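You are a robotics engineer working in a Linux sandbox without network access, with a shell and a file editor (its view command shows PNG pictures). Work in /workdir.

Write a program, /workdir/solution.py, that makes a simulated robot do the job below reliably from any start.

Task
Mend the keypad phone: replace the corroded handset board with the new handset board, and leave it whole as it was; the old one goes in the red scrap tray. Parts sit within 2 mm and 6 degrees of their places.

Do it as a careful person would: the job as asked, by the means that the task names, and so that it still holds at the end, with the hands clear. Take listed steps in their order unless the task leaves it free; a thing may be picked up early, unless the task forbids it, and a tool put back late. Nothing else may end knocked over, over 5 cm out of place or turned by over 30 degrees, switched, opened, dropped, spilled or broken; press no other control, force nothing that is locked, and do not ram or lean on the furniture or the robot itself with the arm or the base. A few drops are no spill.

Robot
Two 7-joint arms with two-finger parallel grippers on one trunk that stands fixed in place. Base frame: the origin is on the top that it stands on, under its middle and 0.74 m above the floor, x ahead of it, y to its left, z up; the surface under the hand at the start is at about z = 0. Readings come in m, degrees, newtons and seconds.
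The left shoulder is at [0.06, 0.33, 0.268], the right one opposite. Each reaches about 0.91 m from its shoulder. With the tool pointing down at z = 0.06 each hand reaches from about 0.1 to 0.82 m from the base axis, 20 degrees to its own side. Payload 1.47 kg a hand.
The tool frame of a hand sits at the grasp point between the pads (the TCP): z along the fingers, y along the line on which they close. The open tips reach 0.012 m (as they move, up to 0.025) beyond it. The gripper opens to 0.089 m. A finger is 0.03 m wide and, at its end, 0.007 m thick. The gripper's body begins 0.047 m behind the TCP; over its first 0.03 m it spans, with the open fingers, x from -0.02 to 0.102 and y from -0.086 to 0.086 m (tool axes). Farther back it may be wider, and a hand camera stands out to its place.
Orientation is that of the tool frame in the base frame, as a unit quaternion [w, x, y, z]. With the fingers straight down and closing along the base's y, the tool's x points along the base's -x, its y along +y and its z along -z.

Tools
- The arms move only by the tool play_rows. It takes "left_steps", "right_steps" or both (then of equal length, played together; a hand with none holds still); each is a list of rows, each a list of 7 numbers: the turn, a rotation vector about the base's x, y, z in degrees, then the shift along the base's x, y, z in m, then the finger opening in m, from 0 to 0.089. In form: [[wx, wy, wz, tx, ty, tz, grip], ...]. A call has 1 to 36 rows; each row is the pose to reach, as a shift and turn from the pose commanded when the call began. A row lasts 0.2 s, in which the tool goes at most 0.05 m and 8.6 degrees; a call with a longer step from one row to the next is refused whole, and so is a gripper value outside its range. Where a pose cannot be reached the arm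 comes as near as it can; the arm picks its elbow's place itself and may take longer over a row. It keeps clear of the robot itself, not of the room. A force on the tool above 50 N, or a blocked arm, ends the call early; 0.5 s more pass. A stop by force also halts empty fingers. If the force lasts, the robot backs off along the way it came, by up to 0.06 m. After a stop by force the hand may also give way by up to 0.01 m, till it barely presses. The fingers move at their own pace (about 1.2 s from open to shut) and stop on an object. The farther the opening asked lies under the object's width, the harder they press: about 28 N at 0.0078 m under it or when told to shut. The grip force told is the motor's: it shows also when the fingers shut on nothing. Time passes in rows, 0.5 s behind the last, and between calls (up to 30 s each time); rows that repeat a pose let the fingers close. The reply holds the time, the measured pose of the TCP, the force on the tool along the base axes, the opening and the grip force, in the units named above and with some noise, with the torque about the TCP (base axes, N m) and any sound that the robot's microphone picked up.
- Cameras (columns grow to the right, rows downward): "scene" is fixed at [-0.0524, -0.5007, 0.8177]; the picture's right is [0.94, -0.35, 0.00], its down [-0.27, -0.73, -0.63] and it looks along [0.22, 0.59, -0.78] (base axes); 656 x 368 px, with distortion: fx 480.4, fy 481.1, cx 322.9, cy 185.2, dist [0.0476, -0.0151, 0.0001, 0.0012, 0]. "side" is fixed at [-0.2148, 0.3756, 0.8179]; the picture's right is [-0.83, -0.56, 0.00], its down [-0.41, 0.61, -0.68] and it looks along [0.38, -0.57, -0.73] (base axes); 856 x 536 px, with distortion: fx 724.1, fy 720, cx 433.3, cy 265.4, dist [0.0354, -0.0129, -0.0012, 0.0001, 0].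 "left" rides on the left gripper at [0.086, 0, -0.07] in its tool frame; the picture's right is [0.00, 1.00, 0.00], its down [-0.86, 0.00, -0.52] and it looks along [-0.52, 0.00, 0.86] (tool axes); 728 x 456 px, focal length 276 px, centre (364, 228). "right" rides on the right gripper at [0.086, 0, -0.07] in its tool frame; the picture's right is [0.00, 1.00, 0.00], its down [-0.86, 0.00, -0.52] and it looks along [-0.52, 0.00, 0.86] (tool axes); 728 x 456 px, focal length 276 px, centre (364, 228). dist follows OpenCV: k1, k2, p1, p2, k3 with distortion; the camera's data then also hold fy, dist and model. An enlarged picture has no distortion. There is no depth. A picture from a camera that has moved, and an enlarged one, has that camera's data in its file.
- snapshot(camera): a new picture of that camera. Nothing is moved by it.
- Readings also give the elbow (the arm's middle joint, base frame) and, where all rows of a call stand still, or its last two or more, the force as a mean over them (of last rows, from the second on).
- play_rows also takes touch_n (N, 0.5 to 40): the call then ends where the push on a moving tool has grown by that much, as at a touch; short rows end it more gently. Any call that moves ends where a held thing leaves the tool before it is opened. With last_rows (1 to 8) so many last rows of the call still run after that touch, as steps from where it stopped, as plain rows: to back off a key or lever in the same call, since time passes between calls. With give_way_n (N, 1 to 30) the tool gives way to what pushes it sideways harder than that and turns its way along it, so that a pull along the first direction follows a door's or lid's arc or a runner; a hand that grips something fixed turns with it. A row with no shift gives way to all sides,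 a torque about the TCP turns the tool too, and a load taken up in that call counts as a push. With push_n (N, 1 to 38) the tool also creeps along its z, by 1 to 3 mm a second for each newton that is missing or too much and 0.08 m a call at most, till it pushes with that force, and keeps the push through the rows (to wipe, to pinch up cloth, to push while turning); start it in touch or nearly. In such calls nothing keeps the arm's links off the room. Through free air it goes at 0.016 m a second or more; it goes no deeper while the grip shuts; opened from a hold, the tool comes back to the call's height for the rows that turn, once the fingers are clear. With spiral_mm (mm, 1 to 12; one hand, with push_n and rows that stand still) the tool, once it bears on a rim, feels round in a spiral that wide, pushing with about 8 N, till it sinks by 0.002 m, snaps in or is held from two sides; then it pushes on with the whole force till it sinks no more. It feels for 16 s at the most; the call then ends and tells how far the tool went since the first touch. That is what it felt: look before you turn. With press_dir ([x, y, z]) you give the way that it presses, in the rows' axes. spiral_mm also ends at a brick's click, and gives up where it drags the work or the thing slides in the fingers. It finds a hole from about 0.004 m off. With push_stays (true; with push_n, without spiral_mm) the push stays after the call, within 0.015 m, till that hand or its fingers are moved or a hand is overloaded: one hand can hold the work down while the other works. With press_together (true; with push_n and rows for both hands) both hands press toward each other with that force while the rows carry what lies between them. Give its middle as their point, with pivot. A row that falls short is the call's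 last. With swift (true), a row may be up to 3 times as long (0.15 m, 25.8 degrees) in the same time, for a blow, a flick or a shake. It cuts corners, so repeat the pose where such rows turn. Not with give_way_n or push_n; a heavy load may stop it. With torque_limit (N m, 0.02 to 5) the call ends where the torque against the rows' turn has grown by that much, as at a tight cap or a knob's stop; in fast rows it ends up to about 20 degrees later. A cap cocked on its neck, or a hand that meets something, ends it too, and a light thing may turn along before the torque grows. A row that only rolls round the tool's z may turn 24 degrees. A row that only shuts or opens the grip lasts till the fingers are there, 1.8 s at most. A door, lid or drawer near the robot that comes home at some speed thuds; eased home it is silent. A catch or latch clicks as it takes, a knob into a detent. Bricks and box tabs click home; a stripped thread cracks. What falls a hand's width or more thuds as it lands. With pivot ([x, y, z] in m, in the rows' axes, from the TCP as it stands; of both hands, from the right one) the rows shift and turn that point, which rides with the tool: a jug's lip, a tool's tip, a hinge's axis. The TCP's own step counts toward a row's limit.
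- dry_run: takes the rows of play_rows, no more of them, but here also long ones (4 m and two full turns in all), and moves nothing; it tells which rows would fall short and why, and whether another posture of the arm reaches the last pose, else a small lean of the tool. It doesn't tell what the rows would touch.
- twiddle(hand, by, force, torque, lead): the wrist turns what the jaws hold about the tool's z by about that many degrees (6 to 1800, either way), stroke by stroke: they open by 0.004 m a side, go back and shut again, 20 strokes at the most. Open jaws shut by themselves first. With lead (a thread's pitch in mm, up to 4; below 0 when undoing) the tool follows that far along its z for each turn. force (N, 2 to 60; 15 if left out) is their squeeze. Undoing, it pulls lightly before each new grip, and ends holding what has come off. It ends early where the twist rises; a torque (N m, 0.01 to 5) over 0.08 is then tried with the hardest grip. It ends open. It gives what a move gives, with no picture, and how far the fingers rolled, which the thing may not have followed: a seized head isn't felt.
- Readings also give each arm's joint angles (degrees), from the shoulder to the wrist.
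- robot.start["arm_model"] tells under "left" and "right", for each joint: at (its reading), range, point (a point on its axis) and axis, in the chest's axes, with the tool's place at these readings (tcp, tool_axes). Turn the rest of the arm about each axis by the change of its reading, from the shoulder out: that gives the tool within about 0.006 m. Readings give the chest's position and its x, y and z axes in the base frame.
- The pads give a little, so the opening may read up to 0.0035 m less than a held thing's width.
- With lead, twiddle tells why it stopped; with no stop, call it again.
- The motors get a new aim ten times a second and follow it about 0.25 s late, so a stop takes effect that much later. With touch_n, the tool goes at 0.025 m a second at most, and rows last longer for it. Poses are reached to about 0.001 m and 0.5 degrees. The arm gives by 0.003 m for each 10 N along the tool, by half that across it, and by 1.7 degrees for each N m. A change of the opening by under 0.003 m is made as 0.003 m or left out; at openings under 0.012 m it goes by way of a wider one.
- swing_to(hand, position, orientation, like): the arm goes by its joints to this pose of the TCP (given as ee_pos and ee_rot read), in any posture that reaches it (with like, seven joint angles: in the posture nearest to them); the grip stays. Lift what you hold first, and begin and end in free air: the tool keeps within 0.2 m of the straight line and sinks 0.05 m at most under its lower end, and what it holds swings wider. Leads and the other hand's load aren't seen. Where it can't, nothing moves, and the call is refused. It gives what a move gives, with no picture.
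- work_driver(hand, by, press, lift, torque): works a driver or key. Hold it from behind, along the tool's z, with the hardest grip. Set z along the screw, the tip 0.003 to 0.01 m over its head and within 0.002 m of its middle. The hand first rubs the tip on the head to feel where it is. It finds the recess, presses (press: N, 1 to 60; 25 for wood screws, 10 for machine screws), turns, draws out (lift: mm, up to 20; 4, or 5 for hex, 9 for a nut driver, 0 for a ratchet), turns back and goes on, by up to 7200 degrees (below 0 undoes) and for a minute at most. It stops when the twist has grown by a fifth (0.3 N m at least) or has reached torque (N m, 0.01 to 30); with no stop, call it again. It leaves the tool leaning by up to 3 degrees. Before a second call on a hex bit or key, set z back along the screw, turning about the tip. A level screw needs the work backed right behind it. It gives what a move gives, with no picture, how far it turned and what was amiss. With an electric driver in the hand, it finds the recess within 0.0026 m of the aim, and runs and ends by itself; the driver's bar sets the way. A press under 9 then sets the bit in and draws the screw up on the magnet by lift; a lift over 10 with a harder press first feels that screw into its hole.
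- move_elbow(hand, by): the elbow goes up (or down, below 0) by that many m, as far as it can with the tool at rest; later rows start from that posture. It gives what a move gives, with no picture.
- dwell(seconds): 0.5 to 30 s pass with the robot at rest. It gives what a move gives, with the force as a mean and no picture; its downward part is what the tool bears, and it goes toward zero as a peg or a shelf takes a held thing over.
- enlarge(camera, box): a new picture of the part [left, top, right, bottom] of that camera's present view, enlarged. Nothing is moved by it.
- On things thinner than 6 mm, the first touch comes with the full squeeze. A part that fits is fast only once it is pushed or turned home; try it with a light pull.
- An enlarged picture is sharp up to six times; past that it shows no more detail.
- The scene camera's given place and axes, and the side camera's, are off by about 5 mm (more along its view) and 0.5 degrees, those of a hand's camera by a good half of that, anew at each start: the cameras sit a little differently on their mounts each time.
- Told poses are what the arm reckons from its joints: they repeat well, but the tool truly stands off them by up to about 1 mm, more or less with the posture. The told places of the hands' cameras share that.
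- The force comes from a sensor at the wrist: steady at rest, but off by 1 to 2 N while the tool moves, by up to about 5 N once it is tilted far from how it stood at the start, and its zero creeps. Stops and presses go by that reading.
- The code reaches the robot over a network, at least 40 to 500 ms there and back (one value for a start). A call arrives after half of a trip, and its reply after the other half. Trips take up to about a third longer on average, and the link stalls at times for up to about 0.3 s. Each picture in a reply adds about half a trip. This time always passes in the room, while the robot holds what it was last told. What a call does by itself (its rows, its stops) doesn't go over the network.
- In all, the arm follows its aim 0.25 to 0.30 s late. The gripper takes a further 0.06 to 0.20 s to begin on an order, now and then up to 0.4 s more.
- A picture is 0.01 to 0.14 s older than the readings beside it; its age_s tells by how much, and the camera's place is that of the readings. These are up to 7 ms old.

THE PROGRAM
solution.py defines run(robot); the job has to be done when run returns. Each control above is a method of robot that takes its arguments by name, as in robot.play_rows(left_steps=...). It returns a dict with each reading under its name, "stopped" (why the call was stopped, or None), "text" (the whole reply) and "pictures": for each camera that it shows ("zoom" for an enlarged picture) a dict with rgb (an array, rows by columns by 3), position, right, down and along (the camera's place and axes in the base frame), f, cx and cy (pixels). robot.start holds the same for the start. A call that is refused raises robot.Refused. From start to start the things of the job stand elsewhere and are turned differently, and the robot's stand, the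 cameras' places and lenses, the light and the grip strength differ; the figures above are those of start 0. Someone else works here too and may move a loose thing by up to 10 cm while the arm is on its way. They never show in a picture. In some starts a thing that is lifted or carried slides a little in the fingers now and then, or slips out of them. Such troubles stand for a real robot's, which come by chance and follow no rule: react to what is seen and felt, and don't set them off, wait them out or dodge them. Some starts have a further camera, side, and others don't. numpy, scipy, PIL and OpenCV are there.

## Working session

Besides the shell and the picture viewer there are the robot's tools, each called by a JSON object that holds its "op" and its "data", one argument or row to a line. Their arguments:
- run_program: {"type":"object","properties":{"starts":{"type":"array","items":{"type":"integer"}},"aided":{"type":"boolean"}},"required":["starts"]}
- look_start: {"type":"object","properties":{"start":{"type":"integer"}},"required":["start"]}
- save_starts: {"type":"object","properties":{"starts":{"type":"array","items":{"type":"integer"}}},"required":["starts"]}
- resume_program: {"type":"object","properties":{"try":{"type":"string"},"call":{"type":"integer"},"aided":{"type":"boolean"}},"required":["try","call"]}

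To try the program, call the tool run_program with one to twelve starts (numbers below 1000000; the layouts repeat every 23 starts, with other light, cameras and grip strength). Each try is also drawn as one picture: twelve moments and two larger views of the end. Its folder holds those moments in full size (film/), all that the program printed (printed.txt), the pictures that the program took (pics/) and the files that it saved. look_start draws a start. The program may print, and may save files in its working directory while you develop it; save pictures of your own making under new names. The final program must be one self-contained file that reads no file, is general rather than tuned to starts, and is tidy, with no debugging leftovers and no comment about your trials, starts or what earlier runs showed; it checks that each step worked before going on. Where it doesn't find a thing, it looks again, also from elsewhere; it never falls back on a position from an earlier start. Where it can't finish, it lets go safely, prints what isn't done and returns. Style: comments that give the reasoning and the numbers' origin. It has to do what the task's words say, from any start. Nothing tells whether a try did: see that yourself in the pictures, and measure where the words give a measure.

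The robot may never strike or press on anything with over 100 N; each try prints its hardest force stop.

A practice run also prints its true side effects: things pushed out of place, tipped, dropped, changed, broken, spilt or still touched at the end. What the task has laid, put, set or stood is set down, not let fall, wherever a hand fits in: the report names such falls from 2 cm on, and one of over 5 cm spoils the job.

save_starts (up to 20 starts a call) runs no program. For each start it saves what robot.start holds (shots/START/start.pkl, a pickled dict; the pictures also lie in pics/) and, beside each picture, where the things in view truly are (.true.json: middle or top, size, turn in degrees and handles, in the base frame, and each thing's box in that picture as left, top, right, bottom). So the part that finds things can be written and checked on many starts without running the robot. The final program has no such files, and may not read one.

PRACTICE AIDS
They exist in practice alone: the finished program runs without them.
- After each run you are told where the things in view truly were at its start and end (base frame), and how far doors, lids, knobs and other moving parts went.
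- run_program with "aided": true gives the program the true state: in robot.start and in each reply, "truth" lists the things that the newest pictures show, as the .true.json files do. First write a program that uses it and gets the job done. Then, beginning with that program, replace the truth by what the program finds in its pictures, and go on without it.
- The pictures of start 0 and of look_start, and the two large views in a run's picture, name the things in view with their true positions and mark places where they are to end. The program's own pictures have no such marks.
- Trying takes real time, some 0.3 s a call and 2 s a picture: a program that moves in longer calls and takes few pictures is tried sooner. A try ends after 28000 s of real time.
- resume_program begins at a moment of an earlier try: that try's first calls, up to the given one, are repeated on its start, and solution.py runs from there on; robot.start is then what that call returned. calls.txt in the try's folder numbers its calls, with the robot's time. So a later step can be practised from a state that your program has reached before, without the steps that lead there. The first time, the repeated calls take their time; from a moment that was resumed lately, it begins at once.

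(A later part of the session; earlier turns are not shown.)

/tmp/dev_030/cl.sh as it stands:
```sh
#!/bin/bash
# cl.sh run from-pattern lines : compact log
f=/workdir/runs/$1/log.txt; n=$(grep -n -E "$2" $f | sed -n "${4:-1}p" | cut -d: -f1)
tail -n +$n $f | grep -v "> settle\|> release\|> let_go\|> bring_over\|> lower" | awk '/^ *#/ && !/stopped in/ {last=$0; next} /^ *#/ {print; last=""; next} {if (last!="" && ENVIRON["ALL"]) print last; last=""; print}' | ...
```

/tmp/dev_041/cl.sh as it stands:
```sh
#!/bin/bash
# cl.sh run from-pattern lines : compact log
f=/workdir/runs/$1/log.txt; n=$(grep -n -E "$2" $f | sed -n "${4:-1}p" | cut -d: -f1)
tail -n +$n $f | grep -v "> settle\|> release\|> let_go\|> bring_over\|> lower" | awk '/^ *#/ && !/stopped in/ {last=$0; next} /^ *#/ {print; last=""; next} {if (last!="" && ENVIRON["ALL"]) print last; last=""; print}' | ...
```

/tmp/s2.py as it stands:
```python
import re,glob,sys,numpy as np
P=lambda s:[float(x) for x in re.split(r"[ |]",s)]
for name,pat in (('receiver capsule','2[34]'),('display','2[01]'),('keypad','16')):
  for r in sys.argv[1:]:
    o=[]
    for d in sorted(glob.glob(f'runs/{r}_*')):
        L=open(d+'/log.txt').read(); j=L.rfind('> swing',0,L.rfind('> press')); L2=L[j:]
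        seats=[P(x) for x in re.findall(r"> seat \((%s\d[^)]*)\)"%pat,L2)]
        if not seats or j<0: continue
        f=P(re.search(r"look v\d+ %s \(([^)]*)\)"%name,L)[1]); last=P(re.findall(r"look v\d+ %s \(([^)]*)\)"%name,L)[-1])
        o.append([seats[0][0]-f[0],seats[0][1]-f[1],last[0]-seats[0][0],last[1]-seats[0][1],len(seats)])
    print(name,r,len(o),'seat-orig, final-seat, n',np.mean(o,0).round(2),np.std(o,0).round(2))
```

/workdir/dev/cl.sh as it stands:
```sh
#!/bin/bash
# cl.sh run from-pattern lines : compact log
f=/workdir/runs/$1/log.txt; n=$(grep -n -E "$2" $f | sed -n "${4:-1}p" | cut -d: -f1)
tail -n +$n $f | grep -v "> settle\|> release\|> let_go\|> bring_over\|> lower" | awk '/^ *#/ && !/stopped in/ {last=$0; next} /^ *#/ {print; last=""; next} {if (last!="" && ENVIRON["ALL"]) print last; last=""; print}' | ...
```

```bash
cd /workdir; W=120 dev/cl.sh 045_start63 "> seat \(240" 60 1 | cut -c1-140 | head -24; W=120 dev/cl.sh 045_start63 "> shunt" 30 1 | cut -c1-140 | head -9; python3 /tmp/s2.py 045 2>&1 | tail -40
```

```text
> seat (240.1 0.4 27.5|0.0 0.0 0.0)  m 0.1 0.0
v214 capsule (240.6 0.5 41.3|0.3 0.1 -0.6) q 0.9 4 grip (-0.0 -1.7 24.2|-0.1 0.1 4.3) m 0.1 0.3
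v216 capsule (240.0 0.5 33.9|0.4 -0.0 0.1) q 0.9 4 grip (-0.1 -1.7 24.2|-0.2 0.1 4.4) m 0.2 0.4
#217 t402 r (240.0 -1.3 55.0|0.1 0.1 4.4) F [0.0, 0.0, -0.1] w14.0 27.8 T7 m 0.1 3.3 m 0.1 -0.1
v219 capsule (240.4 0.6 36.6|0.3 -0.1 0.2) q 0.9 4 grip (-0.0 -1.7 24.2|-0.2 0.1 4.3) m 0.0 -0.1
v221 capsule (240.5 0.4 33.5|-0.1 -0.0 0.2) q 0.9 4 grip (-0.0 -1.7 24.2|-0.2 0.2 4.4) m 0.4 0.1
#222 t408 r (240.0 -1.3 54.9|-0.4 0.1 4.4) F [-0.2, 0.4, -0.1] w14.0 27.6 T7 m 0.0 3.2 m 0.2 -0.2
v224 capsule (240.2 0.5 35.8|-0.1 -0.0 0.1) q 0.9 4 grip (-0.0 -1.7 24.2|-0.2 0.1 4.3) m 0.2 0.0
v230 capsule (240.5 0.5 33.7|0.2 -0.0 0.2) q 0.9 4 grip (-0.0 -1.6 24.2|-0.1 0.2 4.2) m 0.4 0.2
#231 t421 r (239.9 -1.5 54.7|-0.3 0.1 4.3) F [0.7, 0.2, 0.2] w14.0 27.9 T7 m 0.3 2.9 m 0.1 0.0
v233 capsule (240.2 0.0 36.1|-0.2 -0.0 0.2) q 0.9 4 grip (-0.0 -1.6 24.2|-0.1 0.2 4.2) m 0.2 0.2
v240 capsule (240.3 0.4 33.3|-0.0 0.1 0.2) q 0.9 4 grip (-0.1 -1.6 24.1|-0.1 0.2 4.1) m 0.1 -0.1
#241 t437 r (240.3 -1.0 54.9|-0.3 0.3 4.2) F [-0.3, 0.1, 0.0] w14.0 27.7 T8 m 0.3 3.2 m 0.2 -0.0
v243 capsule (239.9 0.2 36.1|-0.0 0.0 0.2) q 0.9 4 grip (-0.0 -1.6 24.2|-0.1 0.2 4.1)
PRINT Trying again: the capsule does not go into its seat.
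#244 t442 r (240.0 -1.3 54.8|-0.3 0.3 4.2) F [0.2, 0.1, 0.2] w14.0 28.0 T12
> find capsule  m 0.1 -3.1
v248 capsule (239.9 0.3 27.4|-0.7 0.0 0.1) q 1.0 4 m 0.3 -0.0
> find display  m 0.2 -0.0
v250 display (250.6 182.7 7.1|0.1 -0.6 0.1) q 1.0 2 m 186.3 -20.0 m 0.7 1.0
v252 new board (190.3 0.1 26.5|-0.0 -0.3 0.2) q 0.9 4
> find display  m 0.1 0.2
v254 display (250.5 182.7 7.3|0.1 -0.6 0.2) q 1.0 2 m 186.6 -19.7 m 0.0 0.2
> clasp display (250.5 182.7 7.3|0.1 0.0 0.0) G(t0 c10 p7 w36 a0) 
> shunt capsule (211.8 0.4 27.1|0.2 -0.6 0.2) 
> clasp capsule (239.8 0.1 27.4|-0.1 0.0 0.0) G(t0 c15 p0 w14 a0) 
#95 t181 r (240.1 -0.3 54.2|0.1 -0.1 0.1) F [0.0, -0.3, 0.3] w19.9 0.0 T11 m 0.1 -0.0
v096 capsule (239.8 -0.0 27.3|-0.0 0.0 0.1) q 1.0 4 m 0.1 -0.0
#99 t189 r (211.9 0.1 54.0|-0.0 -0.3 0.4) F [-0.1, 0.1, -0.2] w14.0 27.9 T9
> find capsule  m 0.1 0.0
v103 capsule (211.9 0.5 27.2|-0.1 -0.4 0.1) q 1.0 4 m 27.9 -0.1 m 0.0 0.0
> clasp capsule (211.9 0.5 27.2|-0.1 0.0 0.0) G(t0 c15 p0 w14 a0)  m 0.1 0.2
v108 capsule (211.8 0.5 27.4|-0.0 0.0 0.1) q 0.9 4 m 0.1 0.2 m 0.2 0.1
receiver capsule 045 12 seat-orig, final-seat, n [ 0.21 -0.02 -0.02 -0.    1.  ] [0.24 0.27 0.27 0.33 0.  ]
display 045 12 seat-orig, final-seat, n [ 0.19 -0.18  0.26  0.08  1.  ] [0.26 0.37 0.18 0.2  0.  ]
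keypad 045 12 seat-orig, final-seat, n [ 0.28  0.01 -0.04 -0.07  1.08] [0.3  0.42 0.31 0.32 0.28]
```

```bash
cd /workdir; ls; ls dev; cat dev/mk.sh; wc -l dev/p*.py
```

```text
dev
pics
runs
shots
solution.py
start0
cal.py
cal0.pkl
cal1.pkl
cal2.pkl
cal2.py
cal3.pkl
cal3.py
calj0.pkl
calj1.pkl
calj2.pkl
calj3.pkl
cl.sh
core.py
dbg.py
drop.py
e1.py
e10.py
e11.py
e12.py
e2.py
e3.py
e4.py
e5.py
e6.py
e7.py
e8.py
e9.py
kin.py
last.sh
lg.sh
lib.py
mk.sh
models.py
mont.py
mont2.py
old019
old022
p1_geometry.py
p2_vision.py
p3_things.py
p4_hand.py
p5_task.py
r1.py
r1.sh
r1_.py
r2.py
rect.py
res.py
sm.py
vis.py
vt.py
x1.py
x2.py
x3.py
#!/bin/bash
cd /workdir/dev; cat p1_geometry.py p2_vision.py p3_things.py p4_hand.py p5_task.py "$@" > /workdir/solution.py; python3 -c "import ast;ast.parse(open('/workdir/solution.py').read())"
   87 dev/p1_geometry.py
  172 dev/p2_vision.py
  184 dev/p3_things.py
  418 dev/p4_hand.py
  189 dev/p5_task.py
 1050 total
```

```bash
cd /workdir; cat dev/p5_task.py
```

```text
# --------------------------------------------------------------------------------- the job
# Each step first looks whether its aim is reached, and acts if not. It is repeated until the
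# look says so: that checks each action, and mends what has slipped or been moved meanwhile.

TRIES = 10   # of one step
UPRIGHT = 4  # a capsule on its side that faces the camera seems face up, but leaning by 8 or more


class Repair:
    """The steps of the job, and what has been seen of the things so far."""

    def __init__(self, robot):
        self.places, self.seats = {}, {}  # where things are, and where parts belong in the phone
        self.left, self.right = (Hand(robot, side, self.places) for side in ("left", "right"))
        self.hand = None  # the one at work
        self.rolling = cycle(ROLLING)  # so that each new try takes another

    def steps(self):
        """What is to be done, by which hand, and how."""
        return [
            *((f"take off the {part.name}", self.right, partial(self.lay_aside, part))
              for part in (COVER, KEYPAD, DISPLAY, CAPSULE)),
            ("scrap the corroded board", self.left, self.scrap),
            ("fit the new board", self.left, partial(self.fit, NEW_BOARD)),
            *((f"put back the {part.name}", self.right, partial(self.fit, part))
              for part in (CAPSULE, DISPLAY, KEYPAD)),
            ("click the front cover on", self.right, self.close),
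        ]

    def change_to(self, hand):
        """Only one arm has room over the mat."""
        if hand is not self.hand:
            for idle in [self.hand] if self.hand else [self.left, self.right]:
                idle.park()
            self.hand = hand
            hand.enter()
        if not hand.calibrated:
            hand.calibrate()

    def persist(self, step):
        """Repeat a step until it sees its aim reached."""
        for _ in range(TRIES):
            try:
                if step():
                    return
            except Mishap as mishap:
                print(f"Trying again: {mishap}.")
                self.hand.let_go()
        raise Stuck("several tries did not do it")

    def find(self, part):
        """Find a part. A capsule that has slipped and overturned is first rolled face up."""
        if part is CAPSULE:
            with suppress(Stuck):
                if tilt(self.hand.find(part)) < UPRIGHT:
                    return self.places[part]
            self.persist(self.roll_capsule)
        return self.hand.find(part)

    def roll_capsule(self):
        """Give the capsule a quarter turn on the rest, unless it shows its face or is not found."""
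        hand, last = self.hand, self.places[CAPSULE]
        seen = hand.inspect(CAPSULE, last)
        if seen is not None and tilt(seen) < UPRIGHT:
            return True
        stand = hand.find(REST) @ PEDESTAL
        spot = hand.find_overturned(last) if seen is None else hand.overturned_at(seen)
        if spot is None:
            return True
        free = norm(shift_between(spot, stand)) < 15
        hand.roll(facing(spot, heading(stand)), ROLLING[0] if free else next(self.rolling), stand)
        return False

    def find_seat(self, part, likely, doubt):
        """Find a part that is to come off. If it is still in place, that shows its seat best."""
        self.places.setdefault(part, likely)
        place = facing(self.find(part), heading(likely))
        self.seats.setdefault(part, place if lies_at(part, place, likely, doubt, doubt) else likely)

    def fenced_in(self, part):
        """Whether a part was last seen in its seat, or at most on the fence round it."""
        return lies_at(part, self.places[part], self.seats[part], 1.5, 1.6)

    def take(self, part):
        """Pick up a part that has just been found; among the fences only its own grip is safe."""
        others = [part.grip] * TRIES if self.fenced_in(part) else part.makeshifts()
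        self.hand.pick(part, [part.grip, *others])

    def lay_aside(self, part):
        """Have a part lie flat at its place on the rest."""
        hand = self.hand
        goal = hand.find(REST) @ PARKING[part]
        if part is COVER:
            self.seats.setdefault(COVER, hand.find(COVER))
        else:
            self.find_seat(part, self.seats[COVER] @ INSIDE[part], 1.2)
        if lies_at(part, self.places[part], goal, 10, 12) and tilt(self.places[part]) < 5:
            return True
        if part is CAPSULE and self.fenced_in(part):
            # The fence leaves the pads only its top 2 mm, too poor a hold for a long way. In
            # the display's empty bay they reach down to its foot.
            hand.shunt(part, self.seats[DISPLAY])
            self.find(part)
        self.take(part)
        hand.bring_over(goal)
        hand.touch_down(goal)
        hand.release()
        return False

    def scrap(self):
        """Have the corroded board lie on the floor of the tray."""
        hand = self.hand
        tray = hand.find(TRAY)
        self.find_seat(OLD_BOARD, self.seats[COVER], 6)  # the two arms may differ by 3 mm
        self.seats[NEW_BOARD] = self.seats[OLD_BOARD]
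        # Outside the tray it would be over 60 mm aside, and on its rim 21 mm above.
        if lies_at(OLD_BOARD, self.places[OLD_BOARD], tray, 40, 15):
            return True
        self.take(OLD_BOARD)
        hand.bring_over(tray)
        tray = hand.look(TRAY_END, tray, expected=False)
        if tray is not None:
            hand.touch_down(level(tray))
            tray = hand.look(TRAY_END, tray, expected=False)
        if tray is None:
            # The search needs a free view, and the phone is where the board is easiest to take.
            print("The tray has been moved; the board waits in the phone.")
            hand.seat(self.seats[OLD_BOARD])
        hand.release()
        return False

    def put_in(self, part):
        """Carry a part that has just been found to its seat."""
        self.take(part)
        self.hand.seat(self.seats[part])
        self.hand.release()

    def fit(self, part):
        """Have a part lie down in its seat."""
        if lies_at(part, self.find(part), self.seats[part], 1.5, 1):  # a fence is 1.5 high
            return True
        if part in INSIDE:
            # The board has some play in the shell, and its fences go with it. Heights are
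            # seen less well, so the seat's is the mean of the two measures.
            board = self.hand.inspect(NEW_BOARD, self.places[NEW_BOARD])
            if board is not None:  # else parts hide too much of it
                seat = level(board) @ OVER_BOARD @ INSIDE[part]
                self.seats[part] = raised(seat, shift_between(seat, self.seats[part])[2] / 2)
            self.hand.find(part)
        self.put_in(part)
        return False

    def close(self):
        """Lay the cover on, where it stands 1.3 mm high on its catches, and press it home."""
        hand, seat = self.hand, self.seats[COVER]
        place = hand.find(COVER)
        if lies_at(COVER, place, seat, 1.5, 2.4):
            for force in (24, 30, 36):  # a push fit takes up to 30 N
                # The fingers bear on the bar between the windows, ahead of the keys.
                snapped = hand.press(place @ pose(12, 0, COVER.height), force)
                place = hand.find(COVER)
                if lies_at(COVER, place, seat, 1.5, 0.9 if snapped else 0.5):
                    return True
        if norm(shift_between(place, seat)) < 130:
            # It lies askew or has fallen short of the rest, or something under it is amiss.
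            self.persist(partial(self.lay_aside, COVER))
        for part in INSIDE:  # a last look at what it will hide
            self.persist(partial(self.fit, part))
        hand.find(COVER)
        self.put_in(COVER)
        return False


def run(robot):
    """Do the steps in order; whatever happens, end with the hands empty and clear."""
    repair = Repair(robot)
    steps = repair.steps()
    try:
        while steps:
            _, hand, step = steps[0]
            repair.change_to(hand)
            repair.persist(step)
            steps.pop(0)
    except (Stuck, Mishap, robot.Refused) as trouble:
        print(f"Stopped: {trouble}. Not done: {'; '.join(step[0] for step in steps)}.")
    if repair.hand:
        with suppress(Stuck, Mishap, robot.Refused):
            repair.hand.let_go()
            repair.hand.park()
```

```bash
cd /workdir; cat dev/p1_geometry.py dev/p2_vision.py
```

```text
"""Mend the keypad phone: put the new handset board in place of the corroded one.

The phone is a stack in a vice: shell, board, then receiver capsule, display and keypad in
fences on the board, and the front cover, which pulls off and clicks on (see the leaflet).
The right hand lays the upper parts out on the cream rest, the left hand changes the boards,
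and the right hand builds the stack up again. Each hand works across the middle, since it
cannot point down close to its own shoulder.

The fences leave less than a millimetre of play, so every part is measured with the hand's
camera before it is gripped, while it is held, and after it is laid; heights are felt.

Lengths are in mm and angles in degrees; poses are 4 x 4 matrices. A thing's frame lies in
the middle of its underside, with x toward the phone's earpiece and z up.
"""
from contextlib import suppress
from dataclasses import dataclass, replace
from functools import partial
from itertools import cycle, product
from operator import itemgetter

import cv2
import numpy as np
from numpy.linalg import inv, norm
from scipy.spatial.transform import Rotation


class Mishap(Exception):
    """A step did not work, but a new look and a new grip may mend it."""


class Stuck(Exception):
    """The job cannot go on."""


# ---------------------------------------------------------------------------------- poses

def pose(x=0.0, y=0.0, z=0.0, yaw=0.0, pitch=0.0, roll=0.0):
    """A frame at a place, turned about z, then about its own y, then about its own x."""
    matrix = np.eye(4)
    matrix[:3, :3] = Rotation.from_euler("ZYX", [yaw, pitch, roll], degrees=True).as_matrix()
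    matrix[:3, 3] = x, y, z
    return matrix


def carry(frame, points):
    """Points given in a frame, in the axes that the frame itself is given in."""
    return np.asarray(points, float) @ frame[:3, :3].T + frame[:3, 3]


def shift_between(start, end):
    return end[:3, 3] - start[:3, 3]


def turn_between(start, end):
    """The rotation vector, about the base's axes, that leads from one pose to another."""
    return Rotation.from_matrix(end[:3, :3] @ start[:3, :3].T).as_rotvec(degrees=True)


def moved(frame, shift=(0, 0, 0), turn=(0, 0, 0)):
    """A pose shifted along the base's axes and turned about them on its own origin."""
    result = frame.copy()
    result[:3, :3] = Rotation.from_rotvec(turn, degrees=True).as_matrix() @ frame[:3, :3]
    result[:3, 3] += shift
    return result


def raised(frame, height):
    return moved(frame, (0, 0, height))


def heading(frame):
    return np.degrees(np.arctan2(frame[1, 0], frame[0, 0]))


def tilt(frame):
    return np.degrees(np.arccos(np.clip(frame[2, 2], -1, 1)))


def level(frame):
    return pose(*frame[:3, 3], yaw=heading(frame))


def facing(frame, yaw):
    """Of the two poses of a thing that is alike at both ends, the one nearer to a heading."""
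    return frame if np.cos(np.radians(heading(frame) - yaw)) >= 0 else frame @ pose(yaw=180)


# --------------------------------------------------------------------------------- seeing
# A thing is known by its edges. Each probe is a short piece of an edge whose inner side has
# more of some tint than its outer side; that holds in any light and under any colour cast.

LIGHT = np.array([1, 1, 1]) / 3
DARK = -LIGHT
RED = np.array([1, -1, 0])
SCARLET = np.array([1, -1.3, 0])  # cream has none of this
GREEN = np.array([-0.5, 1, -0.5])
AMBER = np.array([1, 0, -1])
OLIVE = np.array([-0.3, 2, -1.3])

PROBE = np.dtype([("at", float, 3), ("along", float, 3), ("out", float, 3),
                  ("tint", float, 3), ("size", float), ("wall", float)])


def edge(start, end, out, tint, size, wall=0.0):
    """Probes about every 4 mm along an edge of a feature that is `size` across.

    `wall` is the height of a side of the same tint below the edge (below 0 in a window).
    """
    start, end = np.array(start, float), np.array(end, float)
    count = int(np.clip(norm(end - start) / 4, 1, 10))
    step = (end - start) / count
    return np.array([(start + (i + 0.5) * step, 0.35 * step, out, tint, size, wall)
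                     for i in range(count)], PROBE)


def patch(x, y, z, length, width, tint, wall=0.0):
    """Probes round a level rectangle, but for its corners, which may be rounded."""
    middle, size = np.array([x, y, z]), min(length, width)
    sides = []
    for axis, depth, span in (((1, 0, 0), length, width), ((0, 1, 0), width, length)):
        half = np.cross((0, 0, 1), axis) * (span / 2 - size / 10)
        for out in (np.array(axis), -np.array(axis)):
            centre = middle + out * depth / 2
            sides.append(edge(centre - half, centre + half, out, tint, size, wall))
    return np.concatenate(sides)


class View:
    """An enlarged picture (these have no distortion) and the pose of its camera."""

    def __init__(self, picture, mount_error):
        self.rgb = cv2.GaussianBlur(picture["rgb"].astype(np.float32), (0, 0), 0.8)
        self.focal = picture["f"]
        self.centre = np.array([picture["cx"], picture["cy"]]) - 0.5  # to pixel indices
        self.told = pose(*np.multiply(picture["position"], 1000))
        axes = np.transpose([picture["right"], picture["down"], picture["along"]])
        self.told[:3, :3] = Rotation.from_matrix(axes).as_matrix()
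        self.camera = self.told @ mount_error

    def colours(self, points):
        """The colours seen at points in space; NaN outside the picture."""
        local = carry(inv(self.camera), points)
        pixels = self.centre + self.focal * local[..., :2] / np.maximum(local[..., 2:], 1)
        rows = pixels.reshape(-1, points.shape[-2], 2).astype(np.float32)
        return cv2.remap(self.rgb, rows, None, cv2.INTER_LINEAR,
                         borderValue=(np.nan,) * 3).reshape(points.shape)

    def pixel(self, frame):
        """The size of a pixel at that place."""
        return norm(shift_between(self.camera, frame)) / self.focal

    def share(self, probes, frame, tint):
        """How much of the area within an outline has some of a tint."""
        rings = np.sqrt(np.linspace((0.05, 0.05, 1), (0.8, 0.8, 1), 10))
        return np.mean(self.colours(carry(frame, probes["at"] * rings[:, None])) @ tint > 0)

    def plan(self, frame, ticks, height=0):
        """The picture laid flat on a frame's plane; rows count along x and columns along y."""
        grid = np.stack(np.broadcast_arrays(ticks[:, None], ticks, height), -1)
        return cv2.GaussianBlur(self.colours(carry(frame, grid)), (0, 0), 0.6)

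    def black_spots(self, frame, span, shortest):
        """Poses of black spots of the capsule's size within `span` of a frame, nearest first."""
        cell = 0.5
        light = self.plan(frame, np.arange(-span, span, cell)).max(-1)
        black = np.uint8(light < 0.6 * np.nanmedian(light))  # it has a third of the mat's light
        black = cv2.morphologyEx(black, cv2.MORPH_OPEN, np.ones((4, 4)))  # less thin shadows
        spots = []
        for outline in cv2.findContours(black, cv2.RETR_LIST, cv2.CHAIN_APPROX_NONE)[0]:
            (y, x), (a, b), angle = cv2.minAreaRect(np.float32(outline * cell - span))
            # It measures 14 by 6 by 4; blur, shadow and a slanting view add up to 4.
            if 3 < min(a, b) < 9 and shortest < max(a, b) < 18 and np.hypot(x, y) < span:
                spots.append(pose(x, y, 0, yaw=90 * (a < b) - angle))
        return [frame @ spot for spot in sorted(spots, key=lambda spot: norm(spot[:2, 3]))]

    def candidates(self, probes, frame, span, swing, grain, count):
        """The likeliest poses within `span` and `swing` of a frame, in that frame's plane.

        The picture is laid flat on the plane and the probes are slid and turned over it,
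        in steps that move none of them by more than `grain`.
        """
        probes = probes[probes["size"] >= 2 * grain]
        cell = grain / 1.5
        radius = norm(probes["at"][:, :2], axis=1).max()
        reach, margin = int(span / cell) + 1, int((radius + grain) / cell) + 2
        ticks = np.arange(-reach - margin, reach + margin + 1) * cell
        plan = self.plan(frame, ticks, probes["at"][:, 2].max())
        tints, which = np.unique(probes["tint"], axis=0, return_inverse=True)
        layers = [plan @ tint.astype(np.float32) for tint in tints]
        side = 2 * reach + 1
        found = []
        for yaw in np.linspace(-swing, swing, 2 * int(np.radians(swing) * radius / grain) + 3):
            inner, outer = (carry(pose(yaw=yaw), probes["at"] + way * grain * probes["out"])
                            for way in (-1, 1))
            corners = np.rint(np.hstack([inner[:, :2], outer[:, :2]]) / cell).astype(int) + margin
            score = np.zeros((side, side), np.float32)
            for k, (a, b, c, d) in zip(which.ravel(), corners):
                step = layers[k][a:a + side, b:b + side] - layers[k][c:c + side, d:d + side]
                step = np.fmax(step, 0) ** 2
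                score += step / (step + 20 ** 2)  # so that no one glaring edge outvotes the rest
            score = cv2.GaussianBlur(score, (0, 0), 1)
            rows, columns = np.nonzero(score == cv2.dilate(score, np.ones((9, 9), np.uint8)))
            for n in np.argsort(-score[rows, columns])[:count]:
                found.append((score[rows[n], columns[n]],
                              (rows[n] - reach) * cell, (columns[n] - reach) * cell, yaw))
        picked = []
        for _, x, y, yaw in sorted(found, reverse=True):
            if len(picked) < count and all(
                    np.hypot(x - u, y - v) > 4 * grain or np.cos(np.radians(yaw - w)) < 0.8
                    for u, v, w in picked):
                picked.append((x, y, yaw))
        return [frame @ pose(x, y, 0, yaw) for x, y, yaw in picked]

    def edge_offsets(self, probes, frame, reach):
        """How far out from each probe, within `reach`, its edge shows, and whether it does."""
        # Where a wall faces the camera, the outline runs along its foot.
        eye = carry(inv(frame), self.camera[:3, 3])
        in_sight = np.sum((eye - probes["at"]) * probes["out"], 1) * probes["wall"] > 0
        at = carry(frame, probes["at"] - np.outer(in_sight * np.abs(probes["wall"]), (0, 0, 1)))
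        along, out = probes["along"] @ frame[:3, :3].T, probes["out"] @ frame[:3, :3].T
        gap = max(reach / 4, 1.5 * self.pixel(frame))
        offsets = np.linspace(-reach, reach, 33)
        lines = at[:, None] + np.linspace(-1, 1, 7)[:, None] * along[:, None]
        inner, outer = (
            self.colours(lines[:, :, None] + (offsets + way * gap)[:, None] * out[:, None, None])
            for way in (-1, 1))
        steps = np.nan_to_num(np.einsum("psc,pc->ps", (inner - outer).mean(1), probes["tint"]))
        peak, where = steps.max(1), steps.argmax(1)
        weight = np.fmax(steps - 0.7 * peak[:, None], 0)
        weight *= np.abs(offsets - offsets[where, None]) < 2 * gap
        shows = (peak > 8) & (where > 0) & (where < 32)  # 8 levels is well over the grain
        return at, along, out, weight @ offsets / (weight.sum(1) + 1e-9), shows

    def fit(self, probes, guess, grain, lean=3.0, swing=10.0):
        """The pose that lays the probes on their edges, and the share of them that agree.

        Each edge and the camera span a plane in which its probe has to lie. The search for
        edges narrows round by round, stray ones lose their weight, and what the picture
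        leaves open stays near the guess (by 20 mm, `lean` and `swing`).
        """
        frame, finest = guess, max(0.4, grain / 5, 2 * self.pixel(guess))
        for reach in (*np.geomspace(1.5 * grain, finest, 5), finest):
            used = probes[probes["size"] >= min(4 / 3 * reach, probes["size"].max())]
            at, along, out, offset, shows = self.edge_offsets(used, frame, reach)
            normal = np.cross(at + offset[:, None] * out - self.camera[:3, 3], along)
            normal /= norm(normal, axis=1, keepdims=True)
            effect = np.hstack([normal, np.radians(np.cross(at - frame[:3, 3], normal))])
            error = offset * np.sum(normal * out, 1)
            prior = np.diag((reach / 4 / np.array([20, 20, 20, lean, lean, swing])) ** 2)
            back = np.r_[shift_between(frame, guess), turn_between(frame, guess)]
            change = np.zeros(6)
            for scale in np.array([1, 0.5, 0.25, 0.25, 0.25]) * reach:
                weighted = effect.T * shows / (1 + ((effect @ change - error) / scale) ** 2)
                change = np.linalg.solve(weighted @ effect + prior,
                                         weighted @ error + prior @ back)
            frame = moved(frame, change[:3], change[3:])
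        return frame, np.mean(shows & (np.abs(effect @ change - error) < reach / 2))
```

```bash
cd /workdir; cat dev/p3_things.py
```

```text
# --------------------------------------------------------------------------------- things
# Sizes are those of the parts themselves, measured on close pictures and with the jaws.

DOWN = pose(roll=180)  # the tool pointing down, its camera on the side of +x
PAD = 15               # half the width of a finger


def tip_reach(opening):
    """How far the fingertips stand beyond the TCP: they swing on links 55 mm long."""
    return np.sqrt(55 ** 2 - (opening / 2 - 9) ** 2) - 30.05


@dataclass(eq=False)
class Thing:
    """Something that stands on the mat."""
    name: str
    features: list            # the probes of each of its edges or patches
    grain: float              # step of the search for it, under half its telling features' size
    alike_ends: bool = False  # whether a half turn leaves it the same
    face: object = None       # the tint of most of its face, where others have a like outline
    lean = 0.3                # by which a fit may doubt that it lies as guessed

    def __post_init__(self):
        self.probes = np.concatenate(self.features)

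    def attitudes(self, guess):
        """The ways it may lie there. The tray's floor is 6 mm high and the rest's top 7 mm."""
        yield pose(*guess[:2, 3], 6.5, yaw=heading(guess))


@dataclass
class Grip:
    """A way to take a part. Its heights are those of the open fingers' lowest corner."""
    width: float         # of the part there
    play: float          # how much wider the jaws open to take it or let it go
    depth: float         # height over the part's underside to go down to
    limit: float         # greatest height that holds; the fingertips are rounded
    corner: float = PAD  # place of the lowest corner, from the part's middle
    pitch: float = 0     # lean of the fingers, which lifts their other corner
    turn: float = 0      # of the fingers about the part's z
    aside: float = 0     # of the middle between the fingers, along the line on which they close

    def tool(self, height):
        """The tool's pose in the part's frame."""
        corner = pose(yaw=self.turn) @ pose(self.corner, self.aside, height, pitch=self.pitch)
        reach = tip_reach(self.width + self.play)
        return corner @ DOWN @ pose(-np.copysign(PAD, self.pitch), 0, -reach)


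@dataclass(eq=False)
class Part(Thing):
    """A part of the phone, which a hand takes and lays."""
    grip: Grip = None        # the proper one, which fits into the phone
    spares: tuple = ()       # further grips of its own
    length: float = 0
    height: float = 0
    hover: float = 6         # height over its seat at which it clears its neighbours
    slack: tuple = (2, 1.2)  # how far aside of its seat and above it a touch means that it is in
    soft: bool = False       # whether the jaws squeeze it narrower
    lean = 3.0

    def attitudes(self, guess):
        """A part that has slid or fallen may lean any way; a fit makes up the rest."""
        yield guess
        for lean, way in product((4, 9, 18, 30, 42), np.radians(range(0, 360, 45))):
            yield guess @ pose(pitch=lean * np.cos(way), roll=lean * np.sin(way))

    def makeshifts(self):
        """Grips for a part that has fallen among other things, the squarest first.

        Most use just one corner of each finger, which finds room nearly anywhere.
        """
        yield from self.spares
        for turn in (0, 90, 30, -30, 60, -60):
            cos, sin = np.abs(pose(yaw=turn)[:2, 0])
            along = self.length * cos + self.grip.width * sin
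            across = self.length * sin + self.grip.width * cos
            for share, pitch in product((0, 0.35, -0.35), (12, -12, 30, -30)):
                if across < 80:  # the jaws open to 89
                    yield replace(self.grip, width=across, play=4.5, corner=share * along,
                                  pitch=pitch, turn=turn, limit=max(self.grip.limit, 0.8))


# The cover's sides are flush with the shell's, so the pads keep just above the joint. The
# keys stand 8 mm over that joint. Where it has fallen with no room beside it, it is taken by a
# rail, with one finger in the keypad's window.
COVER = Part("front cover", [
    patch(0, 0, 7, 114, 48, RED, wall=7),
    patch(23.5, 0, 7, 34.8, 32, -RED, wall=-1),
    patch(-27, 0, 7, 42, 34, -RED, wall=-1),
], grain=2, grip=Grip(48, 6, 2, 2.5), length=114, height=7, hover=11, slack=(2, 2.6),
    spares=[grip for way in (1, -1) for grip in (
        Grip(7, 8, 2, 4, corner=-12, aside=20.5 * way),
        Grip(9, 8, 2, 4, corner=12, pitch=12, turn=90 * way, aside=52.5 * way))])

# The keypad's base lies between fences, so it is taken by its keys, with the fingertips
# standing on the base's rim (37 mm wide, 3 mm high).
KEYPAD = Part("keypad", [
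    patch(16.6, 11.3, 7, 6.4, 10, GREEN, wall=2),
    patch(16.6, -11.3, 7, 6.4, 10, RED, wall=2),
    *(patch(x, y, 7, 4.4, 2.9, DARK) for x in (8.2, -0.15, -8.6) for y in (0.1, -11.3)),
    patch(-17, 0.1, 7, 4.4, 2.9, DARK),
], grain=1.2, grip=Grip(32.8, 3.2, 2.4, 5), length=40.5, height=7, soft=True)

# The gap between the display's fences (1.5 mm high) is hardly wider than a finger: leaning
# by 7 degrees puts one corner down in the gap and the other over the fence.
DISPLAY = Part("display", [
    patch(2.85, 0, 4, 34.5, 32.55, DARK),
    patch(-18.8, 0, 4, 5.1, 21.6, AMBER),
], grain=1.5, grip=Grip(36, 3.5, -0.2, 1.6, corner=10, pitch=7), length=43, height=4)

# In the phone, the fingertips stand on the capsule's fence. So a touch does not tell whether
# it is in, and it has to come down within its play of 0.6 mm.
CAPSULE = Part("receiver capsule", [
    patch(0, 0, 4, 6, 14, AMBER),
    *(patch(x, y, 4, 0.9, 0.9, DARK) for x in (-1.2, 1.2) for y in (-5, -3, -1, 1, 3, 5)),
], grain=0.45, alike_ends=True, grip=Grip(14, 6, 0.3, 2.6), length=6, height=4, slack=(0.6, 2.7),
    spares=[Grip(14, 6, 0.3, 2.6, corner=5 * way, pitch=12 * way) for way in (1, -1)])

# Overturned, it is taken with the corner on which the fingers then roll it. The leaning grips
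# clear what lies beside it, but roll it less.
ROLLING = [Grip(14, 8, -3, 2.6, corner=-5.5, pitch=pitch, turn=turn)
           for pitch in (-1, -25) for turn in (0, 180)]

# A board is 1 mm thick and can be reached only through a notch in each side of the shell,
# 3.8 mm deep and just a finger wide: leaning by 12 degrees lets one corner in. On a bare top
# its edges give no hold, but its fences do.
BOARD = dict(grip=Grip(42, 3.5, -2.3, -0.6, corner=11, pitch=12), length=108, height=2.5,
             slack=(2, 2.6))
OLD_BOARD = Part("corroded board", [
    patch(0, 0, 1, 108, 42, OLIVE, wall=1),
], grain=2, alike_ends=True, face=RED, **BOARD)
NEW_BOARD = Part("new board", [
    patch(0, 0, 1, 108, 42, GREEN, wall=1),
    patch(10.8, -1.05, 1, 8.64, 18.9, LIGHT),
    patch(25.92, 3.15, 1, 12.96, 14.7, -GREEN),
    *(patch(x, y, 1, 4.65, 4.65, LIGHT) for x in (-44, -36, -28, -20, -10) for y in (-12, 0, 12)),
], grain=2, face=-RED, **BOARD)

# The frames of the tray and of the rest lie on the surface that takes things.
TRAY = Thing("red scrap tray", [patch(0, 0, 21, 149, 84.4, RED, wall=20)], 4, alike_ends=True,
             face=SCARLET)
TRAY_END = Thing("tray's end", [TRAY.probes[TRAY.probes["at"][:, 0] > 15]], 4)  # past the fingers
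REST = Thing("cream rest", [patch(0, 0, 0, 200, 160, AMBER, wall=5)], 4, alike_ends=True)

# Places on the rest, a finger's room apart and clear of its pedestals and of the left arm's foot.
PARKING = {COVER: pose(32, 53), KEYPAD: pose(-23, -6), DISPLAY: pose(64, -4), CAPSULE: pose(21, 0)}
PEDESTAL = pose(16, -39, 7, yaw=90)  # the middle one, where the hand has room to lie nearly flat

# Where the parts lie under the cover, and where the cover lies over a board.
INSIDE = {CAPSULE: pose(49.05, 0, 1), DISPLAY: pose(20.9, 0, 1), KEYPAD: pose(-26.75, 0, 1)}
OVER_BOARD = pose(0.65)


def finger_edges(opening):
    """The outline of the fingers as the hand's camera sees it, in the tool's frame."""
    half, tip = opening / 2, tip_reach(opening)
    return np.concatenate([edge(start, end, out, DARK, 7) for s in (1, -1) for start, end, out in (
        ((16, s * (half + 7), tip - 4), (16, s * (half + 7), tip - 17), (0, s, 0)),
        ((15, s * (half + 3), tip - 1), (15, s * (half + 6), tip - 1), (0.71, 0, 0.71)),
        ((10, s * half, tip - 1), (-10, s * half, tip - 1), (0, -s, 0)),
        ((-15, s * half, tip - 7), (-15, s * half, tip - 23), (0, -s, 0)))])


def bounds(probes, frame, margin):
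    """The corners of a box round probes, with a margin on all sides."""
    low, high = probes["at"].min(0) - margin, probes["at"].max(0) + margin
    return carry(frame, [(x, y, z) for x in (low[0], high[0]) for y in (low[1], high[1])
                         for z in (low[2] + margin, high[2] - margin)])


def misfit(part, place, goal):
    """How far any point of a part lies aside of its goal, and how far above it."""
    if part.alike_ends:
        place = facing(place, heading(goal))
    off = carry(place, part.probes["at"]) - carry(goal, part.probes["at"])
    return norm(off[:, :2], axis=1).max(), off[:, 2].max()


def lies_at(part, place, goal, aside, above):
    """Whether all of a part lies within so much aside of its goal and above it."""
    return bool(np.all(np.less(misfit(part, place, goal), (aside, above))))
```

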